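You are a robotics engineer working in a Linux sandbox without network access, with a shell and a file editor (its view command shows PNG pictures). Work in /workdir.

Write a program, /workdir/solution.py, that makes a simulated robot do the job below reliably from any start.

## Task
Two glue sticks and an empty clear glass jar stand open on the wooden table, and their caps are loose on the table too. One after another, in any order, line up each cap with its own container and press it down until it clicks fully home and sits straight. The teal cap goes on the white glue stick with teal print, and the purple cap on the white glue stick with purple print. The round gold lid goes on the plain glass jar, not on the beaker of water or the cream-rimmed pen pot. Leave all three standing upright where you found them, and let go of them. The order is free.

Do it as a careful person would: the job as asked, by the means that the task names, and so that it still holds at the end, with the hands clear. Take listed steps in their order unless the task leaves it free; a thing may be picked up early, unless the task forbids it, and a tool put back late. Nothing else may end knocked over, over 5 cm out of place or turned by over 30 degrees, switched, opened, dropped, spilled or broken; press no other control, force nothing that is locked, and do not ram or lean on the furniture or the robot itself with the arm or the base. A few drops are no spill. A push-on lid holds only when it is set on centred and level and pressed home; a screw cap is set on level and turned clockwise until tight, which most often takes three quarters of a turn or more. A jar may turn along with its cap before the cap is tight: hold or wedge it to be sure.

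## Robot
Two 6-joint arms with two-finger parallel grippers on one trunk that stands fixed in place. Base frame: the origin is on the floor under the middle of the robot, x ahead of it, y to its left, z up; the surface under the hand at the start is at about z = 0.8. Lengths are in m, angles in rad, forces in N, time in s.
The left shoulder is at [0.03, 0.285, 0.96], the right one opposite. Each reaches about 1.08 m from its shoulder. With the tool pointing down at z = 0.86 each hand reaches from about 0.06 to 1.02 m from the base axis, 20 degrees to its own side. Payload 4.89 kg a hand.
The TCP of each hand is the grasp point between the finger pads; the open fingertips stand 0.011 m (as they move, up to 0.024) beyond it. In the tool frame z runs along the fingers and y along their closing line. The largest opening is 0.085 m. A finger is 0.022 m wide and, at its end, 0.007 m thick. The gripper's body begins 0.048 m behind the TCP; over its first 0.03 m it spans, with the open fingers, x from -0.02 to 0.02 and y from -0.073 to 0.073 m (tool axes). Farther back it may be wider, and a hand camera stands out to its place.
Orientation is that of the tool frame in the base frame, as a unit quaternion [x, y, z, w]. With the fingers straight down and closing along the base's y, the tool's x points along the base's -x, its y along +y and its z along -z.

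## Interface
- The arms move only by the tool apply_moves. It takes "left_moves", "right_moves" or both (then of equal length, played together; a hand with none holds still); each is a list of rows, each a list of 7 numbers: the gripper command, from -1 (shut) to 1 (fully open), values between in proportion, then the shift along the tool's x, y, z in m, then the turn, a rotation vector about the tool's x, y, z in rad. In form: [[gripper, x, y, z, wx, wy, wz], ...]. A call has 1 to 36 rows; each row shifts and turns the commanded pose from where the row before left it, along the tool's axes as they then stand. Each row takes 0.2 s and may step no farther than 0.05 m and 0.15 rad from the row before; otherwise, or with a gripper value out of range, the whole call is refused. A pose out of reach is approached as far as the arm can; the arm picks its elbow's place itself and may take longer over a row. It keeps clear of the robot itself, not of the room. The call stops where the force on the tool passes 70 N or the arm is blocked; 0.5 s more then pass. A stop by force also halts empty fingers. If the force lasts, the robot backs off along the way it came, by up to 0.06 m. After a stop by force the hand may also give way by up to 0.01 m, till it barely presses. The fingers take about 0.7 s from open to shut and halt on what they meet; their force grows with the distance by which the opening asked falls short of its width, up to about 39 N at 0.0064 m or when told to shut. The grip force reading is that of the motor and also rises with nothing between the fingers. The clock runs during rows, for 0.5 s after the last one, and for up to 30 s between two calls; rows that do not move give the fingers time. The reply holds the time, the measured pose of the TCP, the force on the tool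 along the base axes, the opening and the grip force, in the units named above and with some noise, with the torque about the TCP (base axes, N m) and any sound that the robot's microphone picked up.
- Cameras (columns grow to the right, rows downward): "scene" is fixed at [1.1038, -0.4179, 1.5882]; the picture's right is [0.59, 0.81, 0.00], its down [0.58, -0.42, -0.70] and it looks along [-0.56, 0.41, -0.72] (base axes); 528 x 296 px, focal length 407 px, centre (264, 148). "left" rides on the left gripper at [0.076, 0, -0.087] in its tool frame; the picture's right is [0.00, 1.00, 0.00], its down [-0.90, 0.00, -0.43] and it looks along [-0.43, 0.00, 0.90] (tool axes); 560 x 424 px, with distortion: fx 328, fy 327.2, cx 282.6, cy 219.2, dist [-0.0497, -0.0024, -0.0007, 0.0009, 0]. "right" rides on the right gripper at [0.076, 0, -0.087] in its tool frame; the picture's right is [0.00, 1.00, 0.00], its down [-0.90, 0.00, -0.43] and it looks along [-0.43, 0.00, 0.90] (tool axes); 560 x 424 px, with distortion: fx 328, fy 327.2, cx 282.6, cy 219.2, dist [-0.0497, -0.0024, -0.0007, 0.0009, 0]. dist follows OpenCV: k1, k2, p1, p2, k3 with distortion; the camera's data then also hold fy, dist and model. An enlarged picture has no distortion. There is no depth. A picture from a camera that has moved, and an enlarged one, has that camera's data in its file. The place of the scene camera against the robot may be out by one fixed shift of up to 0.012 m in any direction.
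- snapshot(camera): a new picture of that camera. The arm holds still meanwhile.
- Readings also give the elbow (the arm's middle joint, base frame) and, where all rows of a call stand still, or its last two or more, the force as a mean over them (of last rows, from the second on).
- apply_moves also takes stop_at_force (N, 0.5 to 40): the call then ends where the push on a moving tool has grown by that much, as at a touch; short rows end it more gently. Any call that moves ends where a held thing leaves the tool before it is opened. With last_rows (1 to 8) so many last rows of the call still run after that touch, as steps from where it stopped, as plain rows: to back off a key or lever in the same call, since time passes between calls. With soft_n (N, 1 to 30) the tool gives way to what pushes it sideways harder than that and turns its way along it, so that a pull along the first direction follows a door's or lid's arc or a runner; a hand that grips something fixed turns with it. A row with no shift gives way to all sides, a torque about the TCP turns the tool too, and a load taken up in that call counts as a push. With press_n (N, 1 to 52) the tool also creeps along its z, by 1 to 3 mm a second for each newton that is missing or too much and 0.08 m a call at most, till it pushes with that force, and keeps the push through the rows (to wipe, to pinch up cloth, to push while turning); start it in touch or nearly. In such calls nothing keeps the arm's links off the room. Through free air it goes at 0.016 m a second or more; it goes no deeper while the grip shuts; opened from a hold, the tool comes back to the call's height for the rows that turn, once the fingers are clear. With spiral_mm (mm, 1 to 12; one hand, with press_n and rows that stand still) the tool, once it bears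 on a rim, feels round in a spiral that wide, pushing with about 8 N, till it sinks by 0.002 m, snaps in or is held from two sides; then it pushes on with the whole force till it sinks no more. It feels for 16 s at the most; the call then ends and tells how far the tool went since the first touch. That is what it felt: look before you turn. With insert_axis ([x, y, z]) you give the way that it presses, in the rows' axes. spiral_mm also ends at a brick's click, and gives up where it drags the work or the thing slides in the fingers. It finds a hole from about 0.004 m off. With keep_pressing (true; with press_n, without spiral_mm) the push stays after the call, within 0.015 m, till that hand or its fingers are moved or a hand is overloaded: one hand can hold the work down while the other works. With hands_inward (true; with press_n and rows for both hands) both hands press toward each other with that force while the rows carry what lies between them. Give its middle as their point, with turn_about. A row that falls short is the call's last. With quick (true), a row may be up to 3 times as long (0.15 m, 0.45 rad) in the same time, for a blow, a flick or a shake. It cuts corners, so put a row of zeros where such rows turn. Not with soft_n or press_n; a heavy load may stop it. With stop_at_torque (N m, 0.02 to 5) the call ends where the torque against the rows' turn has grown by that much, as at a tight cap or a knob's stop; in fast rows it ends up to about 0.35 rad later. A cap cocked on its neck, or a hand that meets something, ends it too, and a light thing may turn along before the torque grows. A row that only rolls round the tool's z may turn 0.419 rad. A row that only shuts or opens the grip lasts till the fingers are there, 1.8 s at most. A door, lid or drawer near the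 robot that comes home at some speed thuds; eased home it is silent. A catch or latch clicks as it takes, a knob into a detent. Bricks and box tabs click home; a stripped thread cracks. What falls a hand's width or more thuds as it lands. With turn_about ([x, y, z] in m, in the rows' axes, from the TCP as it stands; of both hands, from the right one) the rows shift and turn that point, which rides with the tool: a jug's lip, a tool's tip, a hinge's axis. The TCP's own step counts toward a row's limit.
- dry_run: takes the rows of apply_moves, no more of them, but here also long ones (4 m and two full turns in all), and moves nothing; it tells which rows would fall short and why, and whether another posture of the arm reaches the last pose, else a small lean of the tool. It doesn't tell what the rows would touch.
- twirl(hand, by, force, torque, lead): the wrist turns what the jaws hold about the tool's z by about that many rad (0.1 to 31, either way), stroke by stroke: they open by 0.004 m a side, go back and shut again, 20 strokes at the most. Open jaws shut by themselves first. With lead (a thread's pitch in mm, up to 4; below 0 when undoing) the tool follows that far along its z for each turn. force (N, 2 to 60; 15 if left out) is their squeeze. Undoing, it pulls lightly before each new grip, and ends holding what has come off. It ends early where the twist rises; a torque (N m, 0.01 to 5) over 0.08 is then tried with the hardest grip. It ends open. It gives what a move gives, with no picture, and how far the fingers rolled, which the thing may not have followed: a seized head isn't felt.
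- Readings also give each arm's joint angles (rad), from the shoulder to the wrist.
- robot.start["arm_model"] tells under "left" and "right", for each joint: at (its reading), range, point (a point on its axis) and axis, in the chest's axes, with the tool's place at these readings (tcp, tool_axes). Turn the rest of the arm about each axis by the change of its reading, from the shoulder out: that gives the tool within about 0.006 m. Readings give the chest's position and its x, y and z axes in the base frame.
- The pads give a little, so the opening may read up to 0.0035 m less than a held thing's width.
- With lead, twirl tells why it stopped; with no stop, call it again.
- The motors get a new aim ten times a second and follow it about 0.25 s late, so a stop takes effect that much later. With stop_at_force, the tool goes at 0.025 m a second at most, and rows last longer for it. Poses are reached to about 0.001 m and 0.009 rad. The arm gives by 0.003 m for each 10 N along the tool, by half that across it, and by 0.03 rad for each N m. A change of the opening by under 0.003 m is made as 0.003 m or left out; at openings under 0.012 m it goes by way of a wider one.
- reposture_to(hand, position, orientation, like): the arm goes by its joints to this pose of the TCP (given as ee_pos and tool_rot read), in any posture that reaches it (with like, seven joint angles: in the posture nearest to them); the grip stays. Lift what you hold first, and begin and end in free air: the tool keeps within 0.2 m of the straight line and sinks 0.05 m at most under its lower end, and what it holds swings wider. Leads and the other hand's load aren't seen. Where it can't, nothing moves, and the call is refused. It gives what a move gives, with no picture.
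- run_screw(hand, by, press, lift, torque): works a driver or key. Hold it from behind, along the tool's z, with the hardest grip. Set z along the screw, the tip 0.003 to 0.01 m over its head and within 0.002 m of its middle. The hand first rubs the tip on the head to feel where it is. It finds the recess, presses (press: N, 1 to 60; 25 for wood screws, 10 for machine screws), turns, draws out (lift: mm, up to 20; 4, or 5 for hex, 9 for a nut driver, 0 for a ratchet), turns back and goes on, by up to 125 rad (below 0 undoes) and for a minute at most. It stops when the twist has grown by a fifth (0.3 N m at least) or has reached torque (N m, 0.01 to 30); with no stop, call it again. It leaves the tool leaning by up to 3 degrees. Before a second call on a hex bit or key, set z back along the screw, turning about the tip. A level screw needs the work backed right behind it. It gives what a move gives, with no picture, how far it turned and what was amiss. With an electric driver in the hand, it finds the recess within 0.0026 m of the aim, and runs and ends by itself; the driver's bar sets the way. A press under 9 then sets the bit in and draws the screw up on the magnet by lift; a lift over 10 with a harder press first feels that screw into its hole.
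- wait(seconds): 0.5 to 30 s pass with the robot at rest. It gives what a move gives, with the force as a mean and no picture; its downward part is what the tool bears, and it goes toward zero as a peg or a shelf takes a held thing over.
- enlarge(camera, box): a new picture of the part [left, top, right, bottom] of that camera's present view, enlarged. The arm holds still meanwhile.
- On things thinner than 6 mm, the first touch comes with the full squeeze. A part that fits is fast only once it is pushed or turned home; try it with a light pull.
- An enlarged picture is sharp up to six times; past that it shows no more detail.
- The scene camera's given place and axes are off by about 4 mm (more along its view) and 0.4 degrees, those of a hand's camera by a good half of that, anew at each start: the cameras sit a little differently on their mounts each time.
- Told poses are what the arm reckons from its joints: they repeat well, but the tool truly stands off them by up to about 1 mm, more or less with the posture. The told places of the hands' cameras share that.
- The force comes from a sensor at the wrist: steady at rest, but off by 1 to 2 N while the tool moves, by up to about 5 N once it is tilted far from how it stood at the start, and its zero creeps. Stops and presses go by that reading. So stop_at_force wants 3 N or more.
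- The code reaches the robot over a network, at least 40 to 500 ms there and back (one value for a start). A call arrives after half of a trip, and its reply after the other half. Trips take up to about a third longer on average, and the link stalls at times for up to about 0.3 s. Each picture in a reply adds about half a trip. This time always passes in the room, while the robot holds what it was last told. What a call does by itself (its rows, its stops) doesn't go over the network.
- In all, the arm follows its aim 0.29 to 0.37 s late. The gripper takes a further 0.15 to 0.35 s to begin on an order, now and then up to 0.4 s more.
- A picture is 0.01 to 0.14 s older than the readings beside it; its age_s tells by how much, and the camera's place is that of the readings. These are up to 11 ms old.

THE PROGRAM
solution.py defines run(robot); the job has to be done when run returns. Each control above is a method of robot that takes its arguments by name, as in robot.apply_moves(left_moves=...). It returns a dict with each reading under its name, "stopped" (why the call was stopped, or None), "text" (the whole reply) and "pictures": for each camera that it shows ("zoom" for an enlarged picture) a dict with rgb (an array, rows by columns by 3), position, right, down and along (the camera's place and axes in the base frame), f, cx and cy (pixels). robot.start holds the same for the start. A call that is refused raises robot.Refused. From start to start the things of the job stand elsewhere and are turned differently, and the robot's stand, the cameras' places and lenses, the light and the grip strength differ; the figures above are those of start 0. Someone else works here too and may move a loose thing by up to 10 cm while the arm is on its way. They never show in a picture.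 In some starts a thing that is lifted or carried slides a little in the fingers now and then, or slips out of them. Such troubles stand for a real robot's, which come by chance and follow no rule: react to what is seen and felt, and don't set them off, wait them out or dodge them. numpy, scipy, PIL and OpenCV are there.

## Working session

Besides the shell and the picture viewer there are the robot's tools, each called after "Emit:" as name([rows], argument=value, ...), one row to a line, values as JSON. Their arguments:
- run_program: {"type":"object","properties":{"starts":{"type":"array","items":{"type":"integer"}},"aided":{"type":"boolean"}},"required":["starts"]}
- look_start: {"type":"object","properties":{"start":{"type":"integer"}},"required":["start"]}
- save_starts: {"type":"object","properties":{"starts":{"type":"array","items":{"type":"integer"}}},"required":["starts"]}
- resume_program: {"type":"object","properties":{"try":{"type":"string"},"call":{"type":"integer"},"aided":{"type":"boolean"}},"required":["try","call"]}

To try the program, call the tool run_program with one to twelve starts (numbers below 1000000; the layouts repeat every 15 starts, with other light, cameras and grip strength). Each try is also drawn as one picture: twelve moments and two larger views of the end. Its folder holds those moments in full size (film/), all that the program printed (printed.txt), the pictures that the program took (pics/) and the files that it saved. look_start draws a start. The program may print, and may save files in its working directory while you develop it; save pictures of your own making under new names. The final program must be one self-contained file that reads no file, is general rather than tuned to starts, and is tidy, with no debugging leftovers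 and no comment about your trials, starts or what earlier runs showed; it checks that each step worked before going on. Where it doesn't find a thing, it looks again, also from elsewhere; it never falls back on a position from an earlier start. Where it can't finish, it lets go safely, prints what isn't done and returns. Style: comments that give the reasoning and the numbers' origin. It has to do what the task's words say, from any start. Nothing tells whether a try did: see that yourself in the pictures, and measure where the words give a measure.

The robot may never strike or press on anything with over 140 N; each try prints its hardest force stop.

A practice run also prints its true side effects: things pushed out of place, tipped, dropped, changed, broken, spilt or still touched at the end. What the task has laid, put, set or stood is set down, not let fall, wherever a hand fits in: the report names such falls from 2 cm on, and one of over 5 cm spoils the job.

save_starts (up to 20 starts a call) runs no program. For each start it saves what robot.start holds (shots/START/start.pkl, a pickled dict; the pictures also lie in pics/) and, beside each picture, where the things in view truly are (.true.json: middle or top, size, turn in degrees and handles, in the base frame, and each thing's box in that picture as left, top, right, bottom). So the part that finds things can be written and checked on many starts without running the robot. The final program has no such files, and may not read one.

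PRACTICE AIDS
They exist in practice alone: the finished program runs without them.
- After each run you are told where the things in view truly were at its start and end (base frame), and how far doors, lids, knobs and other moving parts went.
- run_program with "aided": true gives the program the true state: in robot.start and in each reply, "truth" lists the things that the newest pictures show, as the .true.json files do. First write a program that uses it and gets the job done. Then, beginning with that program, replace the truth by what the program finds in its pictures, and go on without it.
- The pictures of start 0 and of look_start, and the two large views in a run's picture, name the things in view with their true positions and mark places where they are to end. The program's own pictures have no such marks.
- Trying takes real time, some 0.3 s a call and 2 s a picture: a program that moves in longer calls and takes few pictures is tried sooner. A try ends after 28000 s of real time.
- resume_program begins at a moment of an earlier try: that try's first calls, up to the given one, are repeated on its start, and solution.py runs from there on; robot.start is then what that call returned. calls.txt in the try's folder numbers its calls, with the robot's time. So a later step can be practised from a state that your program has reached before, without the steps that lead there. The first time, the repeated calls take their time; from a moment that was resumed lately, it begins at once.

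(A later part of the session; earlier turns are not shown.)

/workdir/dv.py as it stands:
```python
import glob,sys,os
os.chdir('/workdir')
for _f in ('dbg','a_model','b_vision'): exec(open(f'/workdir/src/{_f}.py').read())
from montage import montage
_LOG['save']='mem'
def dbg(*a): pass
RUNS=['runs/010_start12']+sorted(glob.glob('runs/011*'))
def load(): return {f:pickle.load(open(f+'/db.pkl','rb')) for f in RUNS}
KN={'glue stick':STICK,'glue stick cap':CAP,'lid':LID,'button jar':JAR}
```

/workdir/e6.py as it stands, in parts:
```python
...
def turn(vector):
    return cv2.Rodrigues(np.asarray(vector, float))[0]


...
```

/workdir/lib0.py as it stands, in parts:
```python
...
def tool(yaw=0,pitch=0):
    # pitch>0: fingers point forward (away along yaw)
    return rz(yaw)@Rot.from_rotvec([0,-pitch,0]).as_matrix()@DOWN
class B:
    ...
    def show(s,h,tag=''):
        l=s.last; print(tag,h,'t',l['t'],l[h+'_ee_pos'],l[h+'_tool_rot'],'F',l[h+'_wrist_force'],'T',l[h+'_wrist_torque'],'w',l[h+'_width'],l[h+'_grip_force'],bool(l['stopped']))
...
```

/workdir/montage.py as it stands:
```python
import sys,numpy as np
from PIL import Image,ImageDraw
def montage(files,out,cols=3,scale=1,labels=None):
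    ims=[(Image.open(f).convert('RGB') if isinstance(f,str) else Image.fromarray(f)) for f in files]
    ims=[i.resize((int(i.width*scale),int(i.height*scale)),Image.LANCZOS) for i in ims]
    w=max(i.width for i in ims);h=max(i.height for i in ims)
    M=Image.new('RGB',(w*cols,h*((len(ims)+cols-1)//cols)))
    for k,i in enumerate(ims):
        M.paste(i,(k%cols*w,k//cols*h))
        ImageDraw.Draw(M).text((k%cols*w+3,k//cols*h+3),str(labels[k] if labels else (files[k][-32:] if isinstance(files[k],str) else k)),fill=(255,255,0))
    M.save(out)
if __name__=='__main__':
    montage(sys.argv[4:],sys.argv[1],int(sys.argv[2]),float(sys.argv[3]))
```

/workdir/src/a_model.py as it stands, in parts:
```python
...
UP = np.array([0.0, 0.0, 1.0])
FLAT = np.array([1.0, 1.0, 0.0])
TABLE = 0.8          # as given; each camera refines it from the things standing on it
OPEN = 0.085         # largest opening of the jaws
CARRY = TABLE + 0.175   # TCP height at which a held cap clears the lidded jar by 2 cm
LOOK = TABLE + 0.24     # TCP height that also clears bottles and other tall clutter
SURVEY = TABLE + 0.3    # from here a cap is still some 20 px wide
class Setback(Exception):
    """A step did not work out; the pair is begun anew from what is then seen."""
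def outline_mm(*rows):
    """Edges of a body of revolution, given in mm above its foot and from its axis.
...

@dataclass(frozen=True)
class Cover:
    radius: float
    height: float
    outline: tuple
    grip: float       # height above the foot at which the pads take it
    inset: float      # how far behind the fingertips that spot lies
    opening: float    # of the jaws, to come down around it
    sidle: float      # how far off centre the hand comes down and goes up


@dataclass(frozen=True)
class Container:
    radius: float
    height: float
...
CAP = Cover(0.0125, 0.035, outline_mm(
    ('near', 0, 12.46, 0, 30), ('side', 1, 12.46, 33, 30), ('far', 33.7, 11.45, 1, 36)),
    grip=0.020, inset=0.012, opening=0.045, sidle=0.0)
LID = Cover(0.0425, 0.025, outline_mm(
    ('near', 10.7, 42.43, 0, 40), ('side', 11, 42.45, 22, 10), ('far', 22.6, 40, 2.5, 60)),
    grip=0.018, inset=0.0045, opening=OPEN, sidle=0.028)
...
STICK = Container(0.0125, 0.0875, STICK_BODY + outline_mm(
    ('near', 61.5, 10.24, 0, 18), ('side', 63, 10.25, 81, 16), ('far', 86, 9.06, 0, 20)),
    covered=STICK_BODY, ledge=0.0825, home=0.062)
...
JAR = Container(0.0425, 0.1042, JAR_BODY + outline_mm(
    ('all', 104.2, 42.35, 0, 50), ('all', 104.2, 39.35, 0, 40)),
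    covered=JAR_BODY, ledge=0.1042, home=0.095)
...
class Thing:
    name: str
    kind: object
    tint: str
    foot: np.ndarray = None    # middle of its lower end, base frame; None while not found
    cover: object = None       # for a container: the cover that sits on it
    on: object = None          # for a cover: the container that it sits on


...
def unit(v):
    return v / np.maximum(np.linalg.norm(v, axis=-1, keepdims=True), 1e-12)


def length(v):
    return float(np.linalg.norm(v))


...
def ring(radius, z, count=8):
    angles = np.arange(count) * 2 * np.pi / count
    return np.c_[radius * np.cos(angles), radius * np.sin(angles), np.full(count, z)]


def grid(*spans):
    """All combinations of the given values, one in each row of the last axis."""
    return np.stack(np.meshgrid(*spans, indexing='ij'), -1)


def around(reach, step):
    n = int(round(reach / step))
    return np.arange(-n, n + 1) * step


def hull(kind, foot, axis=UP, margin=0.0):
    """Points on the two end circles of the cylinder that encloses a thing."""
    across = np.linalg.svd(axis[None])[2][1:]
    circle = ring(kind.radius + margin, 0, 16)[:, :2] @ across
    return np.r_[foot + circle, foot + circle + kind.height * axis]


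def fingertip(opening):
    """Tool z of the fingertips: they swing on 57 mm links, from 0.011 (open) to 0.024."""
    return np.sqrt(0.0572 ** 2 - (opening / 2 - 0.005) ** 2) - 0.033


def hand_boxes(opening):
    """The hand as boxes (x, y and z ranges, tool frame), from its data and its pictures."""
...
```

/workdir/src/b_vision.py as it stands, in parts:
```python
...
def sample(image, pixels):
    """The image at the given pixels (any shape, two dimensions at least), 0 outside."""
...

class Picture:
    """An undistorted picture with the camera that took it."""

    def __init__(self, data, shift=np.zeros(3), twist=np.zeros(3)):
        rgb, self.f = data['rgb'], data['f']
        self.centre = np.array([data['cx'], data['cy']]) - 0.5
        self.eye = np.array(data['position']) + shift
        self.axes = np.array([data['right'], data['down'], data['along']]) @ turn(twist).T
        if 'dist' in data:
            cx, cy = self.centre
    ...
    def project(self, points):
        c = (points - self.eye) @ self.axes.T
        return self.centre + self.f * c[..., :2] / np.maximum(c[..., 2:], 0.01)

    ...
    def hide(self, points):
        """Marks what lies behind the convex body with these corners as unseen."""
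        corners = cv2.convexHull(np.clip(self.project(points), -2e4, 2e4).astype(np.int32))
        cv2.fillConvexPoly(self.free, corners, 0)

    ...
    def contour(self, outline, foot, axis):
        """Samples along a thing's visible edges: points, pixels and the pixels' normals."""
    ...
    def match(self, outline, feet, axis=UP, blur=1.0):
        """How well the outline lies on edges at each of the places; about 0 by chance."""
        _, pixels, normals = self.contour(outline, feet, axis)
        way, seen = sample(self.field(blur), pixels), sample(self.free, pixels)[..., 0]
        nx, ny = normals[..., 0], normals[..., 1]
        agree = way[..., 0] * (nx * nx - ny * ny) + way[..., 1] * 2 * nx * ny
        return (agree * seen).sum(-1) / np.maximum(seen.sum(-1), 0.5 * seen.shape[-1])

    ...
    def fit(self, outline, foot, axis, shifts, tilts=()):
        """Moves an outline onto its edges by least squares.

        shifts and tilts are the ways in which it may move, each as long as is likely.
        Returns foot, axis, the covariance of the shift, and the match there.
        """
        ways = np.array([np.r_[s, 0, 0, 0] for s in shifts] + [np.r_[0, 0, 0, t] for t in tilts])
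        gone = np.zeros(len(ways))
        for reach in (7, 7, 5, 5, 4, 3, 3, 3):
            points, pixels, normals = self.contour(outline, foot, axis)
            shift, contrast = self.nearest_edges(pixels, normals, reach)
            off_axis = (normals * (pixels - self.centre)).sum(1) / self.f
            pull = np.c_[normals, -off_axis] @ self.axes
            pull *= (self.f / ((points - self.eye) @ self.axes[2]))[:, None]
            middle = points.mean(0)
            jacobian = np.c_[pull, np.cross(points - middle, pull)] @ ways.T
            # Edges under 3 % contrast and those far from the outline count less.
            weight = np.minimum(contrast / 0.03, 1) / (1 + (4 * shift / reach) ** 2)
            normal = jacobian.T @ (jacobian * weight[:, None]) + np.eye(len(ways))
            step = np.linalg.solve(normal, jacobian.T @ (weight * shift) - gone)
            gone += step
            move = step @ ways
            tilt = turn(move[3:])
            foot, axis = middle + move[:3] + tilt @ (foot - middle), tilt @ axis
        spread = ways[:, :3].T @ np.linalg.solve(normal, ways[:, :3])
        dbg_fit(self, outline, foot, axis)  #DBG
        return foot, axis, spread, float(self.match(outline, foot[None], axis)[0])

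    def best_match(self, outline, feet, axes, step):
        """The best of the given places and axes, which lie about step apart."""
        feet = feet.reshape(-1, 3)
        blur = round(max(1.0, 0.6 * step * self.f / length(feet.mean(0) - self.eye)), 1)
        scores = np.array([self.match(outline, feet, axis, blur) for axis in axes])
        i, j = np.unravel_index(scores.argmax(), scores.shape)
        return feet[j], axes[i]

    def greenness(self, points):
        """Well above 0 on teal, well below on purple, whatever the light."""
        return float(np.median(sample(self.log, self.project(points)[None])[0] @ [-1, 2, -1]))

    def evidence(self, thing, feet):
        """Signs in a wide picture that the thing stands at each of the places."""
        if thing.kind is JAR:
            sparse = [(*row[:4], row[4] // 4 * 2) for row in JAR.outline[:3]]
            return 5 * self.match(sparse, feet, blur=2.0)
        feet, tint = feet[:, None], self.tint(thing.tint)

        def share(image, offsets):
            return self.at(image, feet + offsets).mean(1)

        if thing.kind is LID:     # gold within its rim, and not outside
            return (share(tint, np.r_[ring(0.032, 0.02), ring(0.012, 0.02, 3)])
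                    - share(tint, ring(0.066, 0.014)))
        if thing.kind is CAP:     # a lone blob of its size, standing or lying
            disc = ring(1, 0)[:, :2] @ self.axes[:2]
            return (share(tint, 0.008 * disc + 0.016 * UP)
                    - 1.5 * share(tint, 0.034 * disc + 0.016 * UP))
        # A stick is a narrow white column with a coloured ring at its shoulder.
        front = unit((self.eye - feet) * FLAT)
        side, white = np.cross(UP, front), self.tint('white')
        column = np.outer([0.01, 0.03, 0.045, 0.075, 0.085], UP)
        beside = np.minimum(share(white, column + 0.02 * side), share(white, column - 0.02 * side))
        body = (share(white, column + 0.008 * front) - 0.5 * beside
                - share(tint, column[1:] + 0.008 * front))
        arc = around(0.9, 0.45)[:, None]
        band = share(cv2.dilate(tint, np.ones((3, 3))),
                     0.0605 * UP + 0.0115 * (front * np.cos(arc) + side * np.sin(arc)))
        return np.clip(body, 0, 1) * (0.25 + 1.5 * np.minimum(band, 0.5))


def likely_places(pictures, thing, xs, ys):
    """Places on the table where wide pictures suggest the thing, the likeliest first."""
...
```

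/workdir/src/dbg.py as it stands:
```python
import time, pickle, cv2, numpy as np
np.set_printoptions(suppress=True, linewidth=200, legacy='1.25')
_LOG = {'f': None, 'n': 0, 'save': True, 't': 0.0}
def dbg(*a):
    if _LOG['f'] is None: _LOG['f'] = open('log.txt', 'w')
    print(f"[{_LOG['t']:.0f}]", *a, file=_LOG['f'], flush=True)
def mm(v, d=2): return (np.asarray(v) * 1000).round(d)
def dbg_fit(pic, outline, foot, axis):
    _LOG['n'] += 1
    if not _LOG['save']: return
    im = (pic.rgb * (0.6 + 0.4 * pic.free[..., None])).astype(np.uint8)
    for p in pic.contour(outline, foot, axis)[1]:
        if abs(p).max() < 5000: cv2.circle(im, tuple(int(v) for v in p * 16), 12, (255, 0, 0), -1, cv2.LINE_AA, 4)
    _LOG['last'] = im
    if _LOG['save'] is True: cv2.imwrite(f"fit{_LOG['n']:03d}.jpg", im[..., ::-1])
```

View /workdir/v/a.png

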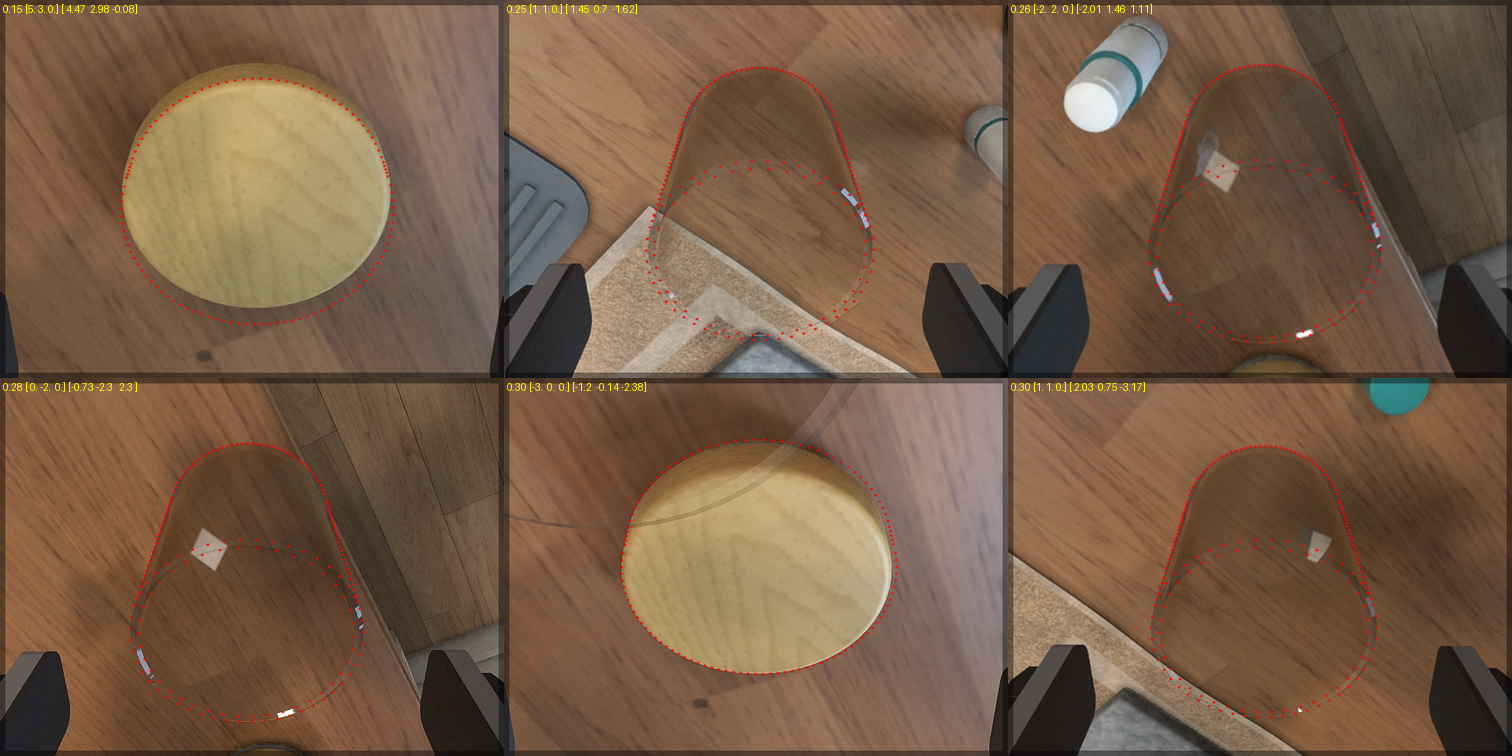

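```bash
cd /workdir && python3 - <<'EOF'
s=open('src/b_vision.py').read()
a=s.index("    def best_match"); b=s.index("    def greenness")
s=s[:a]+'''    def search(self, outline, feet, axes, shifts, tilts=()):
        """The best fit from among the given places (1 mm apart) and axes.

        Soft shading can outdo a sharp edge in the blurred match, so the five best places
        are all fitted, and judged only then.
        """
        feet = feet.reshape(-1, 3)
        blur = round(max(1.0, 0.0005 * self.f / length(feet.mean(0) - self.eye)), 1)
        scores = np.array([self.match(outline, feet, axis, blur) for axis in axes])
        fits = []
        for _ in range(5):
            i, j = np.unravel_index(scores.argmax(), scores.shape)
            fits.append(self.fit(outline, feet[j], axes[i], shifts, tilts))
            scores[:, np.linalg.norm(feet - feet[j], axis=1) < 0.0018] = -1
        best = max(fits, key=lambda fit: fit.quality)
        dbg_fit(self, outline, best.foot, best.axis)  #DBG
        return best

'''+s[b:]
s=s.replace('''        dbg_fit(self, outline, foot, axis)  #DBG
        return foot, axis, spread, float(self.match(outline, foot[None], axis)[0])
''','''        return Fit(foot, axis, spread, float(self.match(outline, foot[None], axis)[0]))
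''').replace('''        shifts and tilts are the ways in which it may move, each as long as is likely.
        Returns foot, axis, the covariance of the shift, and the match there.
''','''        shifts and tilts are the ways in which it may move, each as long as is likely.
''').replace('''class Picture:
''','''@dataclass
class Fit:
    foot: np.ndarray
    axis: np.ndarray
    spread: np.ndarray    # covariance of the foot
    quality: float        # 0.25 to 0.6 on the real thing, under 0.14 beside it

    @property
    def good(self):
        return self.quality > 0.18


class Picture:
''').replace("(7, 7, 5, 5, 4, 3, 3, 3)","(9, 9, 7, 7, 5, 4, 3, 3, 3)")
a=s.index("    def greenness"); b=s.index("    def evidence")
s=s[:a]+'''    def shows(self, tint, points):
        """Whether most of the points have that colour.

        Green against red and blue hardly changes with light or camera: wood and white are
        near 0, the lid 0.2, teal over 0.4 and purple under -0.4.
        """
        pixels = self.project(points)[None]
        seen = sample(self.free, pixels)[0, :, 0] > 0.9
        if not seen.any():
            return False
        green = np.median(sample(self.log, pixels)[0, seen] @ [-1, 2, -1])
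        dbg('   green', tint, round(green, 2))  #DBG
        return {'purple': green < -0.2, 'teal': green > 0.25, 'gold': 0.11 < green < 0.4}[tint]

'''+s[b:]
open('src/b_vision.py','w').write(s)
EOF
cat > t3.py <<'EOF'
exec(open('dv.py').read())
D=load(); ims=[]; t0=time.time()
for f,(DB,T) in D.items():
    for d in DB:
        if d['tag']!='close': continue
        pic=Picture(d); k=KN[d['name']]; P=np.r_[d['P'][:2],.8]
        F=pic.search(k.outline,P+grid(around(.016,.001),around(.016,.001),[0]),[UP],.004*np.eye(3))
        ims.append((F.quality,_LOG['last'],f"{d['name']} {F.quality:.2f} {mm(F.foot-P)}"))
ims.sort(key=lambda t:t[0]); print([i[2][:16] for i in ims[:20]],time.time()-t0,len(ims))
EOF
python3 t3.py
cat > src/c_arm.py <<'EOF'


# -------------------------------------------------------------------------------- arms

class Pose:
    """A pose of the TCP with the jaws' closing line level.

    At yaw 0 the jaws close along y. lean swings the fingers from straight down toward the
    heading; the camera rides on the other side.
    """

    def __init__(self, p, yaw, lean):
        self.p, self.yaw, self.lean = np.array(p, float), yaw, lean
        self.R = turn([0, 0, yaw]) @ turn([0, -lean, 0]) @ np.diag([-1.0, 1.0, -1.0])
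        self.heading = np.array([np.cos(yaw), np.sin(yaw), 0.0])

    @classmethod
    def placing(cls, point, spot, yaw, lean):
        """The pose that puts a point of the tool frame on a spot in the room."""
        return cls(spot - cls(spot, yaw, lean).R @ point, yaw, lean)

    def shifted(self, shift):
        return Pose(self.p + shift, self.yaw, self.lean)

    def raised(self, z):
        return self.shifted(UP * max(0.0, z - self.p[2]))

    def toward(self, other, s):
        return Pose(self.p + s * (other.p - self.p), self.yaw + s * (other.yaw - self.yaw),
                    self.lean + s * (other.lean - self.lean))


@dataclass
class Hold:
    """A cover in the fingers; all in the tool frame."""
    thing: Thing
    foot: np.ndarray
    axis: np.ndarray
    foot_bias: np.ndarray = 0.0    # what a fit lacked while the cover still stood on the table
    axis_bias: np.ndarray = 0.0


class Arm:
    """Moves one arm. Rows are steps from the commanded pose, so that is tracked as aim."""

    def __init__(self, robot, name):
        self.robot, self.name, self.reading = robot, name, robot.start
        self.model = {k: np.array(v, float) for k, v in robot.start['arm_model'][name].items()}
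        self.chest = np.array(robot.start['chest position'])
        self.base = self.chest + self.model['point'][0]
        self.opening, self.hold, self.clicks = OPEN, None, 0
        self.aim = Pose(self.p, np.arctan2(-self.R[0, 1], self.R[1, 1]), np.arcsin(-self.R[2, 0]))
        # Beside the trunk, where it is neither in the other arm's way nor over the work.
        self.parked = Pose([0.4, np.sign(self.base[1]) * 0.5, TABLE + 0.35], 0.0, 0.0)
        self.camera = Camera(self)

    def read(self, what):
        return np.array(self.reading[f'{self.name}_{what}'])

    @property
    def p(self):
        return self.read('ee_pos')

    @property
    def R(self):
        return Rotation.from_quat(self.read('tool_rot')).as_matrix()

    @property
    def push(self):
        """Upward force on the tool."""
        return float(self.read('wrist_force')[2])

    def carried(self):
        """Foot and axis of the held cover in the base frame."""
        return self.p + self.R @ self.hold.foot, self.R @ self.hold.axis

    def bearing(self, spot):
        return float(np.arctan2(spot[1] - self.base[1], spot[0] - self.base[0]))

    def reaches(self, pose):
        """Inverse kinematics on the arm's model, with every joint 0.25 rad off its stops."""
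        model = self.model
        low, high = model['range'].T
        spare = 0.25 * (high > low)
        angles = model['at'].copy()
        for _ in range(25):
            R, shift, axes, points = np.eye(3), np.zeros(3), [], []
            for axis, point, angle in zip(model['axis'], model['point'], angles - model['at']):
                axes.append(R @ axis)
                points.append(R @ point + shift)
                R = R @ turn(axis * angle)
                shift = points[-1] - R @ point
            tcp = R @ model['tcp'] + shift
            spin = cv2.Rodrigues(pose.R @ (R @ model['tool_axes'].T).T)[0].ravel()
            error = np.r_[pose.p - self.chest - tcp, 0.3 * spin]
            if length(error) < 5e-4:
                return True
            jacobian = np.c_[np.cross(axes, tcp - np.array(points)), 0.3 * np.array(axes)].T
            step = jacobian.T @ np.linalg.solve(jacobian @ jacobian.T + 1e-5 * np.eye(6), error)
            step /= max(1.0, 2 * np.abs(step).max())
            angles = np.clip(angles + step, low + spare, high - spare)
        return False

    def send(self, rows, **options):
        """Plays rows; True if they ran to their end. Notes clicks and a lost cover."""
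        grip = self.opening / OPEN * 2 - 1
        rows = [[grip, *map(float, row)] for row in rows]
        self.reading = self.robot.apply_moves(**{f'{self.name}_moves': rows}, **options)
        self.clicks += 'snap' in str(self.reading.get('heard'))
        dbg_reply(self)  #DBG
        if self.reading['stopped']:
            self.take_up_pose()
        if self.hold and not self.grips(self.hold.thing):
            lost, self.hold = self.hold.thing, None
            lost.foot = self.p * FLAT + TABLE * UP
            raise Setback(f'the {lost.name} left the fingers')
        return not self.reading['stopped']

    def take_up_pose(self):
        """After a stop the robot's commanded pose is where the hand stands."""
        self.aim = Pose(self.p, self.aim.yaw, self.aim.lean)
        self.aim.R = self.R

    def grips(self, thing):
        # The pads give, so the opening may read up to 3.5 mm under the thing's width.
        return -0.004 < self.read('width') - 2 * thing.kind.radius < 0.002

    def move(self, goal, step=0.04, rest=0, **options):
        """A straight move; rest still rows at its end give a steady force reading."""
        start = self.aim
        swing = abs(goal.yaw - start.yaw) + abs(goal.lean - start.lean)
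        count = int(max(1, np.ceil(length(goal.p - start.p) / step), np.ceil(swing / 0.12)))
        way = [start] + [start.toward(goal, (i + 1) / count) for i in range(count)]
        rows = [np.r_[a.R.T @ (b.p - a.p), cv2.Rodrigues(a.R.T @ b.R)[0].ravel()]
                for a, b in zip(way, way[1:])] + [np.zeros(6)] * rest
        self.aim = goal
        return all(self.send(rows[i:i + 36], **options) for i in range(0, len(rows), 36))

    def go(self, goal, **options):
        """A move through free air, which has to arrive."""
        for _ in range(3):
            if not self.move(goal, 0.025 if self.hold else 0.04, **options):
                raise Setback(f'the {self.name} hand met something on its way')
            # Poses are reached to about 1 mm and 0.009 rad; more means that aim is stale.
            if length(self.p - goal.p) < 0.003 and length(self.R - goal.R) < 0.025:
                return
            dbg('SHORT', mm(self.p - goal.p), length(self.R - goal.R))  #DBG
            self.take_up_pose()
        raise Setback(f'the {self.name} hand does not get there')

    def feel_to(self, goal):
        """A slow move close to things, which ends at a touch."""
        self.go(goal, stop_at_force=6)

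    def travel(self, goal):
        """Goes to a pose at carrying height or above: up first, then across."""
        if self.aim.p[2] < CARRY - 0.002:
            self.go(self.aim.raised(CARRY))
        if length(goal.p - self.aim.p) + length(goal.R - self.aim.R) > 1e-4:
            self.go(goal)

    def nudge(self, shift):
        return self.move(self.aim.shifted(shift), rest=2)

    def fingers(self, opening):
        if opening != self.opening:
            self.opening = opening
            self.send([np.zeros(6)])


class Camera:
    """An arm's camera, which calibrates itself on the things that it sees.

    Its mount is off by a few mm and mrad. A thing seen from two sides seems to be in two
    places then, and a Kalman filter takes the mount from that. Its state: the mount's shift
    (0-2) and twist (3-5) in the tool frame, the table's height (6), and for each thing seen
    x, y and its height over the table.
    """

    def __init__(self, arm):
        data = arm.robot.start['pictures'][arm.name]
        self.arm = arm
        self.at = (data['position'] - arm.p) @ arm.R
        self.axes = np.array([data['right'], data['down'], data['along']]) @ arm.R
        self.f, self.centre = data['f'], np.array([data['cx'], data['cy']])
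        self.size = np.array(data['rgb'].shape[1::-1])
        self.state = np.r_[np.zeros(6), TABLE]
        self.spread = np.diag(np.r_[[0.002] * 3, [0.003] * 3, 0.002] ** 2)
        self.slots = {}

    @property
    def table(self):
        return self.state[6]

    def develop(self, data, own_load):
        arm = self.arm
        picture = Picture(data, arm.R @ self.state[:3], arm.R @ self.state[3:6])
        if not own_load:
            for box in hand_boxes(float(arm.read('width')))[:6]:
                corners = grid(*(np.add(span, [-0.002, 0.002]) for span in box)).reshape(-1, 3)
                picture.hide(arm.p + corners @ arm.R.T)
            if arm.hold:
                picture.hide(hull(arm.hold.thing.kind, *arm.carried(), margin=0.001))
        return picture

    def wide(self):
        reply = self.arm.robot.snapshot(camera=self.arm.name)
        dbg_truth(reply)  #DBG
        return self.develop(reply['pictures'][self.arm.name], False)

    def close(self, points, own_load=False):
        """An enlarged picture of these points. own_load: the held cover is its subject."""
        c = ((points - self.arm.p) @ self.arm.R - self.at) @ self.axes.T
        pixels = self.centre + self.f * c[:, :2] / c[:, 2:]
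        low, high = pixels.min(0), pixels.max(0)
        half = self.size / 2 * np.clip(((high - low + 12) / self.size).max(), 1 / 6, 0.99)
        middle = np.clip((low + high) / 2, half, self.size - half)
        box = [int(v) for v in np.r_[middle - half, middle + half]]
        reply = self.arm.robot.enlarge(camera=self.arm.name, box=box)
        dbg_truth(reply)  #DBG
        return self.develop(reply['pictures']['zoom'], own_load)

    def viewpoint(self, spot, swing, height, slant=0.15):
        """A pose at that height from which the spot is seen, or None if out of reach.

        The spot lies slant rad from the fingers' direction: 0.15 is the part of the picture
        that a held lid leaves free. It is seen 25 degrees or more from the vertical, so that
        flanks show.
        """
        yaw = self.arm.bearing(spot) + swing
        for lean in 0.45 - slant + np.arange(0, 0.5, 0.15):
            R = Pose(spot, yaw, lean).R
            ray, eye = R @ [-np.sin(slant), 0, np.cos(slant)], R @ self.at
            pose = Pose(spot + ray * (height + eye[2] - spot[2]) / ray[2] - eye, yaw, lean)
            if self.arm.reaches(pose):
                return pose
        return None

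    def learn(self, thing, fit, picture):
        """Takes in a sighting of a standing thing and returns where its foot is."""
        if thing not in self.slots:
            self.slots[thing] = np.arange(3) + len(self.state)
            self.state, self.spread = np.r_[self.state, 0, 0, 0], np.pad(self.spread, (0, 3))
        slot, R = self.slots[thing], self.arm.R
        ray = fit.foot + UP * thing.kind.height / 2 - picture.eye
        effect = np.zeros((3, len(self.state)))
        effect[:, :3], effect[:, 3:6] = -R, -np.cross(R.T, ray).T
        effect[:, 6], effect[:, slot] = UP, np.eye(3)
        # The arm's own reckoning scatters by 0.25 mm, and distance from size by 0.3 %.
        noise = fit.spread + 0.00025 ** 2 * np.eye(3) + 0.003 ** 2 * np.outer(ray, ray)
        for anew in (False, True):
            if anew:    # it has been moved, or is seen for the first time
                self.state[slot] = fit.foot * FLAT
                self.spread[slot], self.spread[:, slot] = 0, 0
                self.spread[slot, slot] = np.array([0.05, 0.05, 0.0002]) ** 2
            surprise = fit.foot - self.state[slot] - UP * self.table
            scatter = effect @ self.spread @ effect.T + noise
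            odds = surprise @ np.linalg.solve(scatter, surprise)
            dbg('   learn', thing.name, anew, mm(surprise), round(odds, 1))  #DBG
            if odds < 20:
                gain = self.spread @ effect.T @ np.linalg.inv(scatter)
                self.state = self.state + gain @ surprise
                self.spread = self.spread - gain @ effect @ self.spread
                break
        dbg('   mount', mm(self.state[:6], 1), mm(self.table), 'foot', mm(self.state[slot]))  #DBG
        return self.state[slot] + UP * self.table
EOF
cat >> src/dbg.py <<'EOF'
def dbg_truth(reply):
    for t in reply.get('truth') or []:
        if any(w in t['name'] for w in ('glue', 'lid', 'jar')) and 'size' in t:
            key = (t['name'], tuple(t['centre']), t.get('tilt'))
            if key not in _LOG.setdefault('seen', set()):
                _LOG['seen'].add(key); dbg('      TRUTH', *key)
def dbg_reply(arm):
    r = arm.reading; _LOG['t'] = r['t']
    if r.get('heard'): dbg('  HEARD', r['heard'])
    if r['stopped']: dbg('  STOP', r['stopped'][:150], 'F', arm.read('wrist_force'))
EOF
```

```text
['button jar 0.26 ', 'button jar 0.28 ', 'button jar 0.30 ', 'button jar 0.31 ', 'button jar 0.31 ', 'button jar 0.32 ', 'button jar 0.36 ', 'button jar 0.36 ', 'button jar 0.37 ', 'button jar 0.39 ', 'button jar 0.40 ', 'button jar 0.40 ', 'button jar 0.41 ', 'button jar 0.42 ', 'glue stick 0.45 ', 'glue stick cap 0', 'glue stick 0.46 ', 'glue stick cap 0', 'glue stick 0.46 ', 'glue stick 0.46 '] 9.842706680297852 84
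```

```bash
cd /workdir && python3 - <<'EOF'
s=open('src/a_model.py').read()
s=s.replace('''    cover: object = None       # for a container: the cover that sits on it
    on: object = None          # for a cover: the container that it sits on
''','''    cover: object = None       # of a container: the cap or lid that belongs on it
    seat: object = None        # of a container: how that cover was last seen to sit on it
''')
open('src/a_model.py','w').write(s)
EOF
cat > src/d_job.py <<'EOF'


# ----------------------------------------------------------------------------- the job

class Job:
    def __init__(self, robot):
        self.arms = [Arm(robot, 'left'), Arm(robot, 'right')]
        # The jar comes first: once it is shut, no cap can fall into it.
        self.containers = [
            Thing('jar', JAR, 'gold', cover=Thing('gold lid', LID, 'gold')),
            Thing('teal glue stick', STICK, 'teal', cover=Thing('teal cap', CAP, 'teal')),
            Thing('purple glue stick', STICK, 'purple', cover=Thing('purple cap', CAP, 'purple'))]
        self.things = [t for c in self.containers for t in (c, c.cover)]
        self.surveys = 0

    def use(self, arm):
        """Parks the other arm."""
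        for other in self.arms:
            if other is not arm:
                other.travel(other.parked)

    def nearest_first(self, *spots):
        return sorted(self.arms, key=lambda arm: max(length((s - arm.base) * FLAT) for s in spots))

    # Finding things

    def survey(self):
        """Looks over all that the arms can reach and finds the things that are missing."""
        yaw = (0.0, 0.6, -0.6)[self.surveys % 3]     # from another side each time
        self.surveys += 1
        pictures = []
        for arm, ys in zip(self.arms, ((-0.04, 0.2), (-0.28,))):
            self.use(arm)
            for x, y in grid((0.35, 0.55, 0.75), ys).reshape(-1, 2):
                poses = (Pose([x, y, SURVEY], yaw, lean) for lean in (0.0, 0.2))
                pose = next(filter(arm.reaches, poses), None)
                if pose:
                    arm.travel(pose)
                    pictures.append(arm.camera.wide())
        xs, ys = np.arange(0.2, 1.1, 0.004), np.arange(-0.65, 0.55, 0.004)
        for thing in self.things:
            if thing.foot is None:
                for foot in likely_places(pictures, thing, xs, ys):
                    if self.inspect(self.nearest_first(foot)[0], thing, foot, 0.018, 1):
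                        break

    def sight(self, arm, thing, guess, doubt):
        """Measures a thing that should stand within doubt of guess; False if it doesn't."""
        kind, camera = thing.kind, arm.camera
        guess = guess * FLAT + UP * camera.table
        room = hull(kind, guess, margin=doubt)
        if thing.cover:
            room = np.r_[room, hull(thing.cover.kind, guess + UP * kind.ledge)]
        picture = camera.close(room)
        feet = guess + grid(around(doubt, 0.001), around(doubt, 0.001), [0])
        slack = 0.004 * np.eye(3)
        fit = picture.search(kind.covered if thing.cover else kind.outline, feet, [UP], slack)
        dbg(' sight', arm.name, thing.name, _LOG['n'], round(fit.quality, 2), mm(fit.foot))  #DBG
        if not fit.good or abs(fit.foot[2] - camera.table) > 0.01:
            return False
        if kind is STICK:     # told apart by the ring at the shoulder
            marks = picture.contour(outline_mm(('near', 60.3, 11.2, 0, 20)), fit.foot, UP)[0][4:-4]
        else:
            marks = fit.foot + ring(0.6 * kind.radius, kind.height)
        if kind is not JAR and not picture.shows(thing.tint, marks):
            return False
        if thing.cover:
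            thing.seat = None if arm.hold else self.seat(picture, thing, fit.foot)
            if not thing.seat:
                fit = picture.fit(kind.outline, fit.foot, UP, slack)
        thing.foot = camera.learn(thing, fit, picture)
        return True

    def seat(self, picture, container, foot):
        """How the cover sits on the container, its foot taken from home; None if it's off."""
        kind, cover = container.kind, container.cover
        if not picture.shows(cover.tint, foot + ring(0.5 * kind.radius, kind.height)):
            return None
        heights = np.arange(kind.home - 0.002, kind.height + 0.002, 0.001)
        feet = foot + grid(around(0.003, 0.001), around(0.003, 0.001), heights)
        axes = [UP, *unit(ring(0.12, 1, 6))]
        fit = picture.search(cover.kind.outline, feet, axes, 0.003 * np.eye(3), 0.05 * np.eye(3)[:2])
        fit.foot = fit.foot - foot - UP * kind.home
        dbg('   seat', _LOG['n'], round(fit.quality, 2), mm(fit.foot), mm(fit.axis[:2], 0))  #DBG
        return fit if fit.good else None

    def inspect(self, arm, thing, guess, doubt, views):
        """Measures a thing from that many sides; a third side stands in for a hidden one."""
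        self.use(arm)
        misses = 0
        for swing in (-0.7, 0.7, 0.0, -0.35, 0.35):
            pose = arm.camera.viewpoint(guess + UP * thing.kind.height / 2, swing, LOOK)
            if pose is None:
                continue
            arm.travel(pose)
            if self.sight(arm, thing, guess, doubt):
                guess, doubt, views = thing.foot, 0.012, views - 1
            else:
                misses += 1
            if views == 0 or misses == 2:
                break
        return views == 0

    def locate(self, arm, thing, views=2):
        """Measures a thing where it was last seen, or else looks for it around there."""
        last = thing.foot
        if self.inspect(arm, thing, last, 0.012, views):
            return
        dbg('MOVED?', thing.name)  #DBG
        pictures = []
        for swing in (0.8, 0.0, -0.8):
            pose = arm.camera.viewpoint(last, swing, SURVEY, 0.12 if arm.hold else 0.35)
            if pose:
                arm.travel(pose)
                pictures.append(arm.camera.wide())
        xs, ys = (c + around(0.16, 0.004) for c in last[:2])
        for foot in likely_places(pictures, thing, xs, ys):
            if self.inspect(arm, thing, foot, 0.018, views):
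                return
        thing.foot = None
        raise Setback(f'the {thing.name} is not near where it was')

    # Choosing poses

    def clearance(self, pose, opening, own):
        """Least distance from the hand to the things that it is not working on."""
        points = np.concatenate([
            grid(*(np.linspace(a, b, 2 + int((b - a) / 0.015)) for a, b in box)).reshape(-1, 3)
            for box in hand_boxes(opening)]) @ pose.R.T + pose.p
        least = points[:, 2].min() - TABLE + 0.01     # the table is known better than they are
        for thing in self.things:
            if thing not in own and thing.foot is not None:
                kind = thing.kind
                top = TABLE + (kind.home + thing.cover.kind.height if thing.seat else kind.height)
                beside = np.linalg.norm((points - thing.foot) * FLAT, axis=1) - kind.radius
                least = min(least, np.maximum(beside, points[:, 2] - top).min())
        return least

    def stance(self, arm, point, spot, lean, opening, own, sidle=0.0):
        """A pose that puts a point of the tool on a spot, turned to where there is room.

        It must be within reach, as must the way straight up from it. None if there is none.
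        """
        options = []
        for swing in around(1.5, 0.25):
            pose = Pose.placing(point, spot, arm.bearing(spot) + swing, lean)
            room = min(self.clearance(pose.shifted(-s * pose.heading), opening, own)
                       for s in {0.0, sidle})
            if room > 0.005:
                options.append((0.004 * abs(swing) - min(room, 0.025), pose))
        for _, pose in sorted(options, key=lambda option: option[0]):
            if arm.reaches(pose.raised(CARRY)) and arm.reaches(pose):
                return pose
        return None

    def gripping(self, arm, cover, foot, lean, own):
        kind = cover.kind
        pads = UP * (fingertip(2 * kind.radius) - kind.inset)
        return self.stance(arm, pads, foot + UP * kind.grip, lean, kind.opening, own, kind.sidle)

    def plan(self, container):
        """The arm and the grasp with which the cover can be both taken and put on.

        Leaning the hand adds up to 0.13 m of reach; the least lean that serves is taken.
        """
        cover = container.cover
        seated = container.foot + UP * container.kind.home
        for lean in np.arange(0, 0.8, 0.12):
            for arm in self.nearest_first(cover.foot, container.foot):
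                grasp = self.gripping(arm, cover, cover.foot, lean, [cover])
                if grasp and self.gripping(arm, cover, seated, lean, [cover, container]):
                    dbg('plan', arm.name, 'lean', round(lean, 2), 'swing', round(grasp.yaw - arm.bearing(cover.foot), 2))  #DBG
                    return arm, grasp
        raise Setback(f'no arm can bring the {cover.name} to the {container.name}')

    # Handling

    def pick(self, arm, cover, grasp):
        kind, planned = cover.kind, cover.foot
        back = -kind.sidle * grasp.heading
        arm.fingers(kind.opening)
        arm.travel(grasp.shifted(back).raised(CARRY))
        # A last look from just above, as it may have been moved while the arm came.
        arm.feel_to(grasp.shifted(back + UP * 0.045))
        if not self.sight(arm, cover, planned, 0.006):
            raise Setback(f'the {cover.name} has been moved')
        grasp = grasp.shifted(cover.foot - planned)
        arm.feel_to(grasp.shifted(back))
        if kind.sidle:
            arm.nudge((grasp.p + back - arm.p) * FLAT)
            arm.feel_to(grasp)
        arm.fingers(0.0)
        dbg('grip', arm.read('width'), arm.read('grip_force'), mm(arm.p - grasp.p))  #DBG
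        if not arm.grips(cover):
            raise Setback(f'the fingers missed the {cover.name}')
        # While it stands on the table its height and tilt are known. What a free fit gets
        # wrong now, it will get wrong in the air as well, and so can be put right.
        arm.hold = hold = Hold(cover, (cover.foot - arm.p) @ arm.R * [1, 0, 1], UP @ arm.R)
        picture = self.gauge(arm)
        foot = arm.carried()[0] * FLAT + UP * arm.camera.table
        true = picture.search(kind.outline, foot + grid(around(0.002, 0.001), around(0.002, 0.001), [0]),
                              [UP], np.diag([0.003, 0.003, 0.0002]))
        foot, axis = (true.foot - arm.p) @ arm.R, UP @ arm.R
        hold.foot_bias, hold.axis_bias = foot - hold.foot, axis - hold.axis
        hold.foot, hold.axis = foot, axis
        dbg('   bias', mm(hold.foot_bias), mm(hold.axis_bias, 0), 'foot', mm(foot), 'moved', mm(true.foot - cover.foot))  #DBG
        arm.go(arm.aim.raised(CARRY))

    def gauge(self, arm):
        """Measures the cover in the fingers, where it can slide and turn between the pads."""
        hold, R = arm.hold, arm.R
        kind = hold.thing.kind
        foot, axis = arm.carried()
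        for doubt in (0.003, 0.012):
            picture = arm.camera.close(hull(kind, foot, axis, doubt), own_load=True)
            feet = foot + grid(around(doubt, 0.001), around(0.001, 0.001), around(doubt, 0.001)) @ R.T
            axes = [turn(R[:, 1] * angle) @ axis for angle in around(30 * doubt, 0.09)]
            fit = picture.search(kind.outline, feet, axes, 0.003 * R.T, [0.1 * R[:, 1]])
            dbg(' gauge', _LOG['n'], round(fit.quality, 2), mm((fit.foot - arm.p) @ R + hold.foot_bias - hold.foot), mm(fit.axis @ R + hold.axis_bias - hold.axis, 0), arm.read('width'))  #DBG
            if fit.quality > 0.3:
                hold.foot = (fit.foot - arm.p) @ R + hold.foot_bias
                hold.axis = unit(fit.axis @ R + hold.axis_bias)
                return picture
        raise Setback(f'the {hold.thing.name} sits badly in the fingers')

    def holding_at(self, arm, foot, own):
        """The pose that holds the cover upright with its foot there."""
        hold, kind = arm.hold, arm.hold.thing.kind
        lean = np.arctan2(-hold.axis[0], -hold.axis[2])
        pose = self.stance(arm, hold.foot, foot, lean, kind.opening, own, kind.sidle)
        if pose is None:
            raise Setback(f'the {hold.thing.name} cannot be set down in this grip')
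        return pose

    def hover(self, arm, container):
        """Holds the cover 6 mm over the container, with both measured from there."""
        kind, camera = container.kind, arm.camera
        for _ in range(3):
            pose = self.holding_at(arm, container.foot + UP * kind.home, [container, container.cover])
            if length((pose.p - arm.p) * FLAT) > 0.01:
                arm.travel(pose.raised(CARRY))
                self.gauge(arm)
            for _ in range(3):
                hold = arm.hold
                lean = np.arctan2(-hold.axis[0], -hold.axis[2])
                spot = container.foot + UP * (kind.height + 0.006)
                arm.feel_to(Pose.placing(hold.foot, spot, pose.yaw, lean))
                picture = camera.close(hull(kind, container.foot, margin=0.005))
                feet = container.foot + grid(around(0.005, 0.001), around(0.005, 0.001), [0])
                fit = picture.search(kind.covered, feet, [UP], np.diag([0.003, 0.003, 0.0002]))
                dbg(' under', _LOG['n'], round(fit.quality, 2), mm(fit.foot - container.foot), 'lean', round(lean, 3))  #DBG
                if not fit.good:
                    break
                container.foot = fit.foot * FLAT + UP * camera.table
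                self.gauge(arm)
                if length(arm.carried()[1] - UP) < 0.02:
                    return
            self.locate(arm, container)
        raise Setback(f'the {container.cover.name} cannot be lined up')

    def ease_on(self, arm, container, offset):
        """Lowers the cover until it meets its catch; False if it comes to rest before.

        The joints stick and slip by up to 0.7 mm at the hand, so each short step is aimed
        from the measured pose.
        """
        kind = container.kind
        arm.nudge(np.zeros(3))
        unloaded = arm.push
        for height in np.arange(kind.height + 0.003, kind.ledge - 0.0031, -0.0015):
            goal = container.foot + offset + UP * height
            for _ in range(5):
                arm.nudge(goal - arm.carried()[0])
                dbg('    ease', round(height * 1000, 1), mm(arm.carried()[0] - goal), arm.read('wrist_force'), arm.read('wrist_torque'))  #DBG
                if arm.push - unloaded > 2.5:
                    return False
                if length((goal - arm.carried()[0]) * FLAT) < 0.0003:
                    break
        rest = arm.carried()[0][2] - container.foot[2] - kind.home
        arm.move(arm.aim.shifted(-UP * (rest + 0.003)), step=0.001, stop_at_force=5)
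        rest = arm.carried()[0][2] - container.foot[2] - kind.home
        dbg('  rests', mm(arm.carried()[0] - container.foot - UP * kind.home), arm.read('wrist_force'))  #DBG
        for _ in range(6):     # take the load off, or the container jumps as the jaws open
            arm.nudge(UP * 0.0003 * max(0.0, arm.push - unloaded))
            dbg('    unload', mm(arm.carried()[0] - container.foot - UP * kind.home), arm.read('wrist_force'))  #DBG
            if arm.push - unloaded < 2:
                break
        return rest < 0.005

    def set_on(self, arm, container):
        # Should the centred try not go in, try around it.
        for offset in [np.zeros(3)] * 2 + list(ring(0.0007, 0, 4)):
            self.hover(arm, container)
            if self.ease_on(arm, container, offset):
                self.release(arm)
                return
            arm.go(arm.aim.shifted(UP * 0.01))
        raise Setback(f'the {container.cover.name} does not go on')

    def release(self, arm):
        """Opens and leaves the way the hand came; jaws at a lid's sides would lift it."""
        kind, arm.hold = arm.hold.thing.kind, None
        arm.fingers(kind.opening)
        if kind.sidle:
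            arm.move(arm.aim.shifted(-kind.sidle * arm.aim.heading), step=0.004)
        arm.move(arm.aim.shifted(UP * 0.04), step=0.008)
        arm.travel(arm.aim.raised(CARRY))

    def press(self, arm, container):
        """Presses on the cover's middle with shut fingers, harder until it clicks."""
        kind, cover = container.kind, container.cover
        top = UP * (kind.home + cover.kind.height)
        for lean in np.arange(0, 0.8, 0.12):
            # A leaning hand touches with the lower edge of its fingertips.
            tip = np.array([0.011 * (lean > 0), 0, fingertip(0.0)])
            pose = self.stance(arm, tip, container.foot + top, lean, 0.0, [container, cover])
            if pose:
                break
        else:
            raise Setback(f'the {container.name} is out of reach')
        arm.fingers(0.0)
        arm.travel(pose.raised(CARRY))
        if not self.sight(arm, container, container.foot, 0.006) or not container.seat:
            raise Setback(f'the {container.name} has been moved')
        spot = container.foot + top

        def astray():
            return (spot - arm.p - arm.R @ tip) * FLAT

        clear = UP * (max(0.0, container.seat.foot[2]) + 0.005)
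        arm.feel_to(Pose.placing(tip, spot + clear, pose.yaw, lean))
        arm.nudge(astray())
        unloaded, clicks = arm.push, arm.clicks
        # The arm gives 0.3 to 0.6 mm per N, so a step of 2.5 mm adds 8 N at most. Catches
        # take up to 45 N; the robot stops by itself at 70 N.
        for _ in range(25):
            going = arm.nudge(astray() - UP * 0.0025)
            dbg('    press', mm(arm.p + arm.R @ tip - spot), arm.read('wrist_force'))  #DBG
            if not going or arm.clicks > clicks or arm.push - unloaded > 52:
                break
        for _ in range(12):     # ease off along the same line, so as not to tip it
            if arm.push - unloaded < 2:
                break
            arm.nudge(astray() + UP * 0.004)
            dbg('    back', mm(arm.p + arm.R @ tip - spot), arm.read('wrist_force'))  #DBG
        arm.move(arm.aim.shifted(UP * 0.015), step=0.005)
        arm.travel(arm.aim.raised(CARRY))
        arm.fingers(OPEN)
        return arm.clicks > clicks

    def shut(self, container):
        """Brings one container from whatever state it is in to shut, and checks that."""
        cover = container.cover
        if container.foot is None or (cover.foot is None and not container.seat):
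            self.survey()
        if container.foot is None or (cover.foot is None and not container.seat):
            raise Setback(f'the {container.name} or its cover is not to be seen')
        arm = self.nearest_first(container.foot)[0] if container.seat else self.plan(container)[0]
        self.locate(arm, container)
        if not container.seat:
            self.locate(arm, cover)
            other, grasp = self.plan(container)
            if other is not arm:
                arm = other
                self.locate(arm, container)
                self.locate(arm, cover)
            self.pick(arm, cover, grasp)
            self.set_on(arm, container)
            cover.foot = None
        self.press(arm, container)
        self.locate(arm, container)
        if not container.seat:
            raise Setback(f'the {cover.name} is not on')

    def let_go(self):
        for arm in self.arms:
            if arm.hold:
                cover = arm.hold.thing
                pose = self.holding_at(arm, cover.foot, [cover])
                arm.travel(pose.raised(CARRY))
                arm.move(pose.shifted(-UP * 0.002), stop_at_force=4)
                self.release(arm)
            elif arm.aim.p[2] < CARRY - 0.002:
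                arm.fingers(max(arm.opening, CAP.opening))
                arm.travel(arm.aim.raised(CARRY))
            arm.fingers(OPEN)

    def run(self):
        todo = list(self.containers)
        for _ in range(3):
            for container in list(todo):
                try:
                    self.shut(container)
                    todo.remove(container)
                    print(f'The {container.name} is shut.')
                except Setback as setback:
                    print(f'Setback: {setback}.')
                    dbg('SETBACK', setback)  #DBG
                    self.let_go()
        for container in todo:
            print(f'Not done: the {container.cover.name} is not home on the {container.name}.')


def run(robot):
    Job(robot).run()
EOF
cat > build.py <<'EOF'
import sys
final='final' in sys.argv
s=''.join(open(f'/workdir/src/{f}.py').read() for f in ('a_model','b_vision','c_arm','d_job'))
if final: s=''.join(l for l in s.splitlines(True) if '#DBG' not in l)
else:
    s+=open('/workdir/src/dbg.py').read()
    for a in sys.argv[1:]: s+=open(a).read()
open('/workdir/solution.py','w').write(s); compile(s,'solution.py','exec'); print(len(s.splitlines()),'lines')
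EOF
python3 build.py
```

```text
1077 lines
```

Emit:
run_program(starts=[0], aided=true)

```text
start 0: the program ran to its end; ended at 577 s after 333 calls; force stops 0; side effects: none; picture: runs/013_start0/film.png
truly, at the start (base frame, m): glue stick middle [0.872, -0.08, 0.844], turned 48.0 degrees; glue stick middle [0.477, -0.325, 0.844], turned 10.0 degrees; button jar middle [0.719, -0.016, 0.852], turned 70.0 degrees; filling cup middle [0.513, -0.562, 0.847], turned 45.0 degrees; trigger middle [0.638, -0.648, 0.95], turned to -0.0 degrees (shut 0.0, open 17.0); wooden clapper middle [0.644, -0.523, 0.821], turned -42.0 degrees; glue stick cap middle [0.502, -0.177, 0.817], turned -135.0 degrees; glue stick cap middle [0.622, -0.056, 0.817], turned -135.0 degrees; silicone iron rest middle [0.764, -0.445, 0.803], turned -45.0 degrees; water sprayer middle [0.63, -0.666, 0.897], turned -115.0 degrees; lid middle [0.891, 0.127, 0.813], turned -135.0 degrees
truly, at the end (base frame, m): glue stick middle [0.872, -0.08, 0.844], turned 48.0 degrees; glue stick middle [0.476, -0.325, 0.844], turned 9.0 degrees; button jar middle [0.719, -0.016, 0.852], turned 70.0 degrees; lid middle [0.719, -0.016, 0.907], turned -171.0 degrees; glue stick cap middle [0.872, -0.08, 0.88], turned -145.0 degrees; glue stick cap middle [0.476, -0.325, 0.88], turned -147.0 degrees; filling cup middle [0.513, -0.562, 0.847], turned 45.0 degrees; trigger middle [0.638, -0.648, 0.95], turned to -0.0 degrees (shut 0.0, open 17.0); spray button middle [1.02, -0.172, 0.943], slid to -0.0 (shut 0.0, open 0.005); filler flap middle [1.01, -0.178, 0.914], turned to 0.0 degrees (shut 0.0, open 125.0); steam dial middle [1.036, -0.161, 0.945], turned to 0.0 degrees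 (shut 0.0, open 120.0); water sprayer middle [0.63, -0.666, 0.897], turned -115.0 degrees; wooden clapper middle [0.644, -0.523, 0.821], turned -42.0 degrees; heat dial middle [1.086, -0.129, 0.885], turned to 0.0 degrees (shut 0.0, open 270.0); iron middle [1.074, -0.137, 0.88], turned -147.0 degrees
truly, parts that move: trigger turns from 0 (shut) to 17 (open) degrees: -0 at the start, -0 to -0 on the way, -0 at the end; spray button slides from 0 (shut) to 5 (open) mm: -0 at the start, -0 to -0 on the way, -0 at the end; steam dial turns from 0 (shut) to 120 (open) degrees: 0 at the start, 0 to 0 on the way, 0 at the end; filler flap turns from 0 (shut) to 125 (open) degrees: 0 at the start, 0 to 0 on the way, 0 at the end; heat dial turns from 0 (shut) to 270 (open) degrees: 0 at the start, 0 to 0 on the way, 0 at the end; grey power button slides from 0 (shut) to 2 (open) mm: -0 at the start, -0 to -0 on the way, -0 at the end
Setback: the gold lid left the fingers.
The teal glue stick is shut.
The purple glue stick is shut.
The jar is shut.
```

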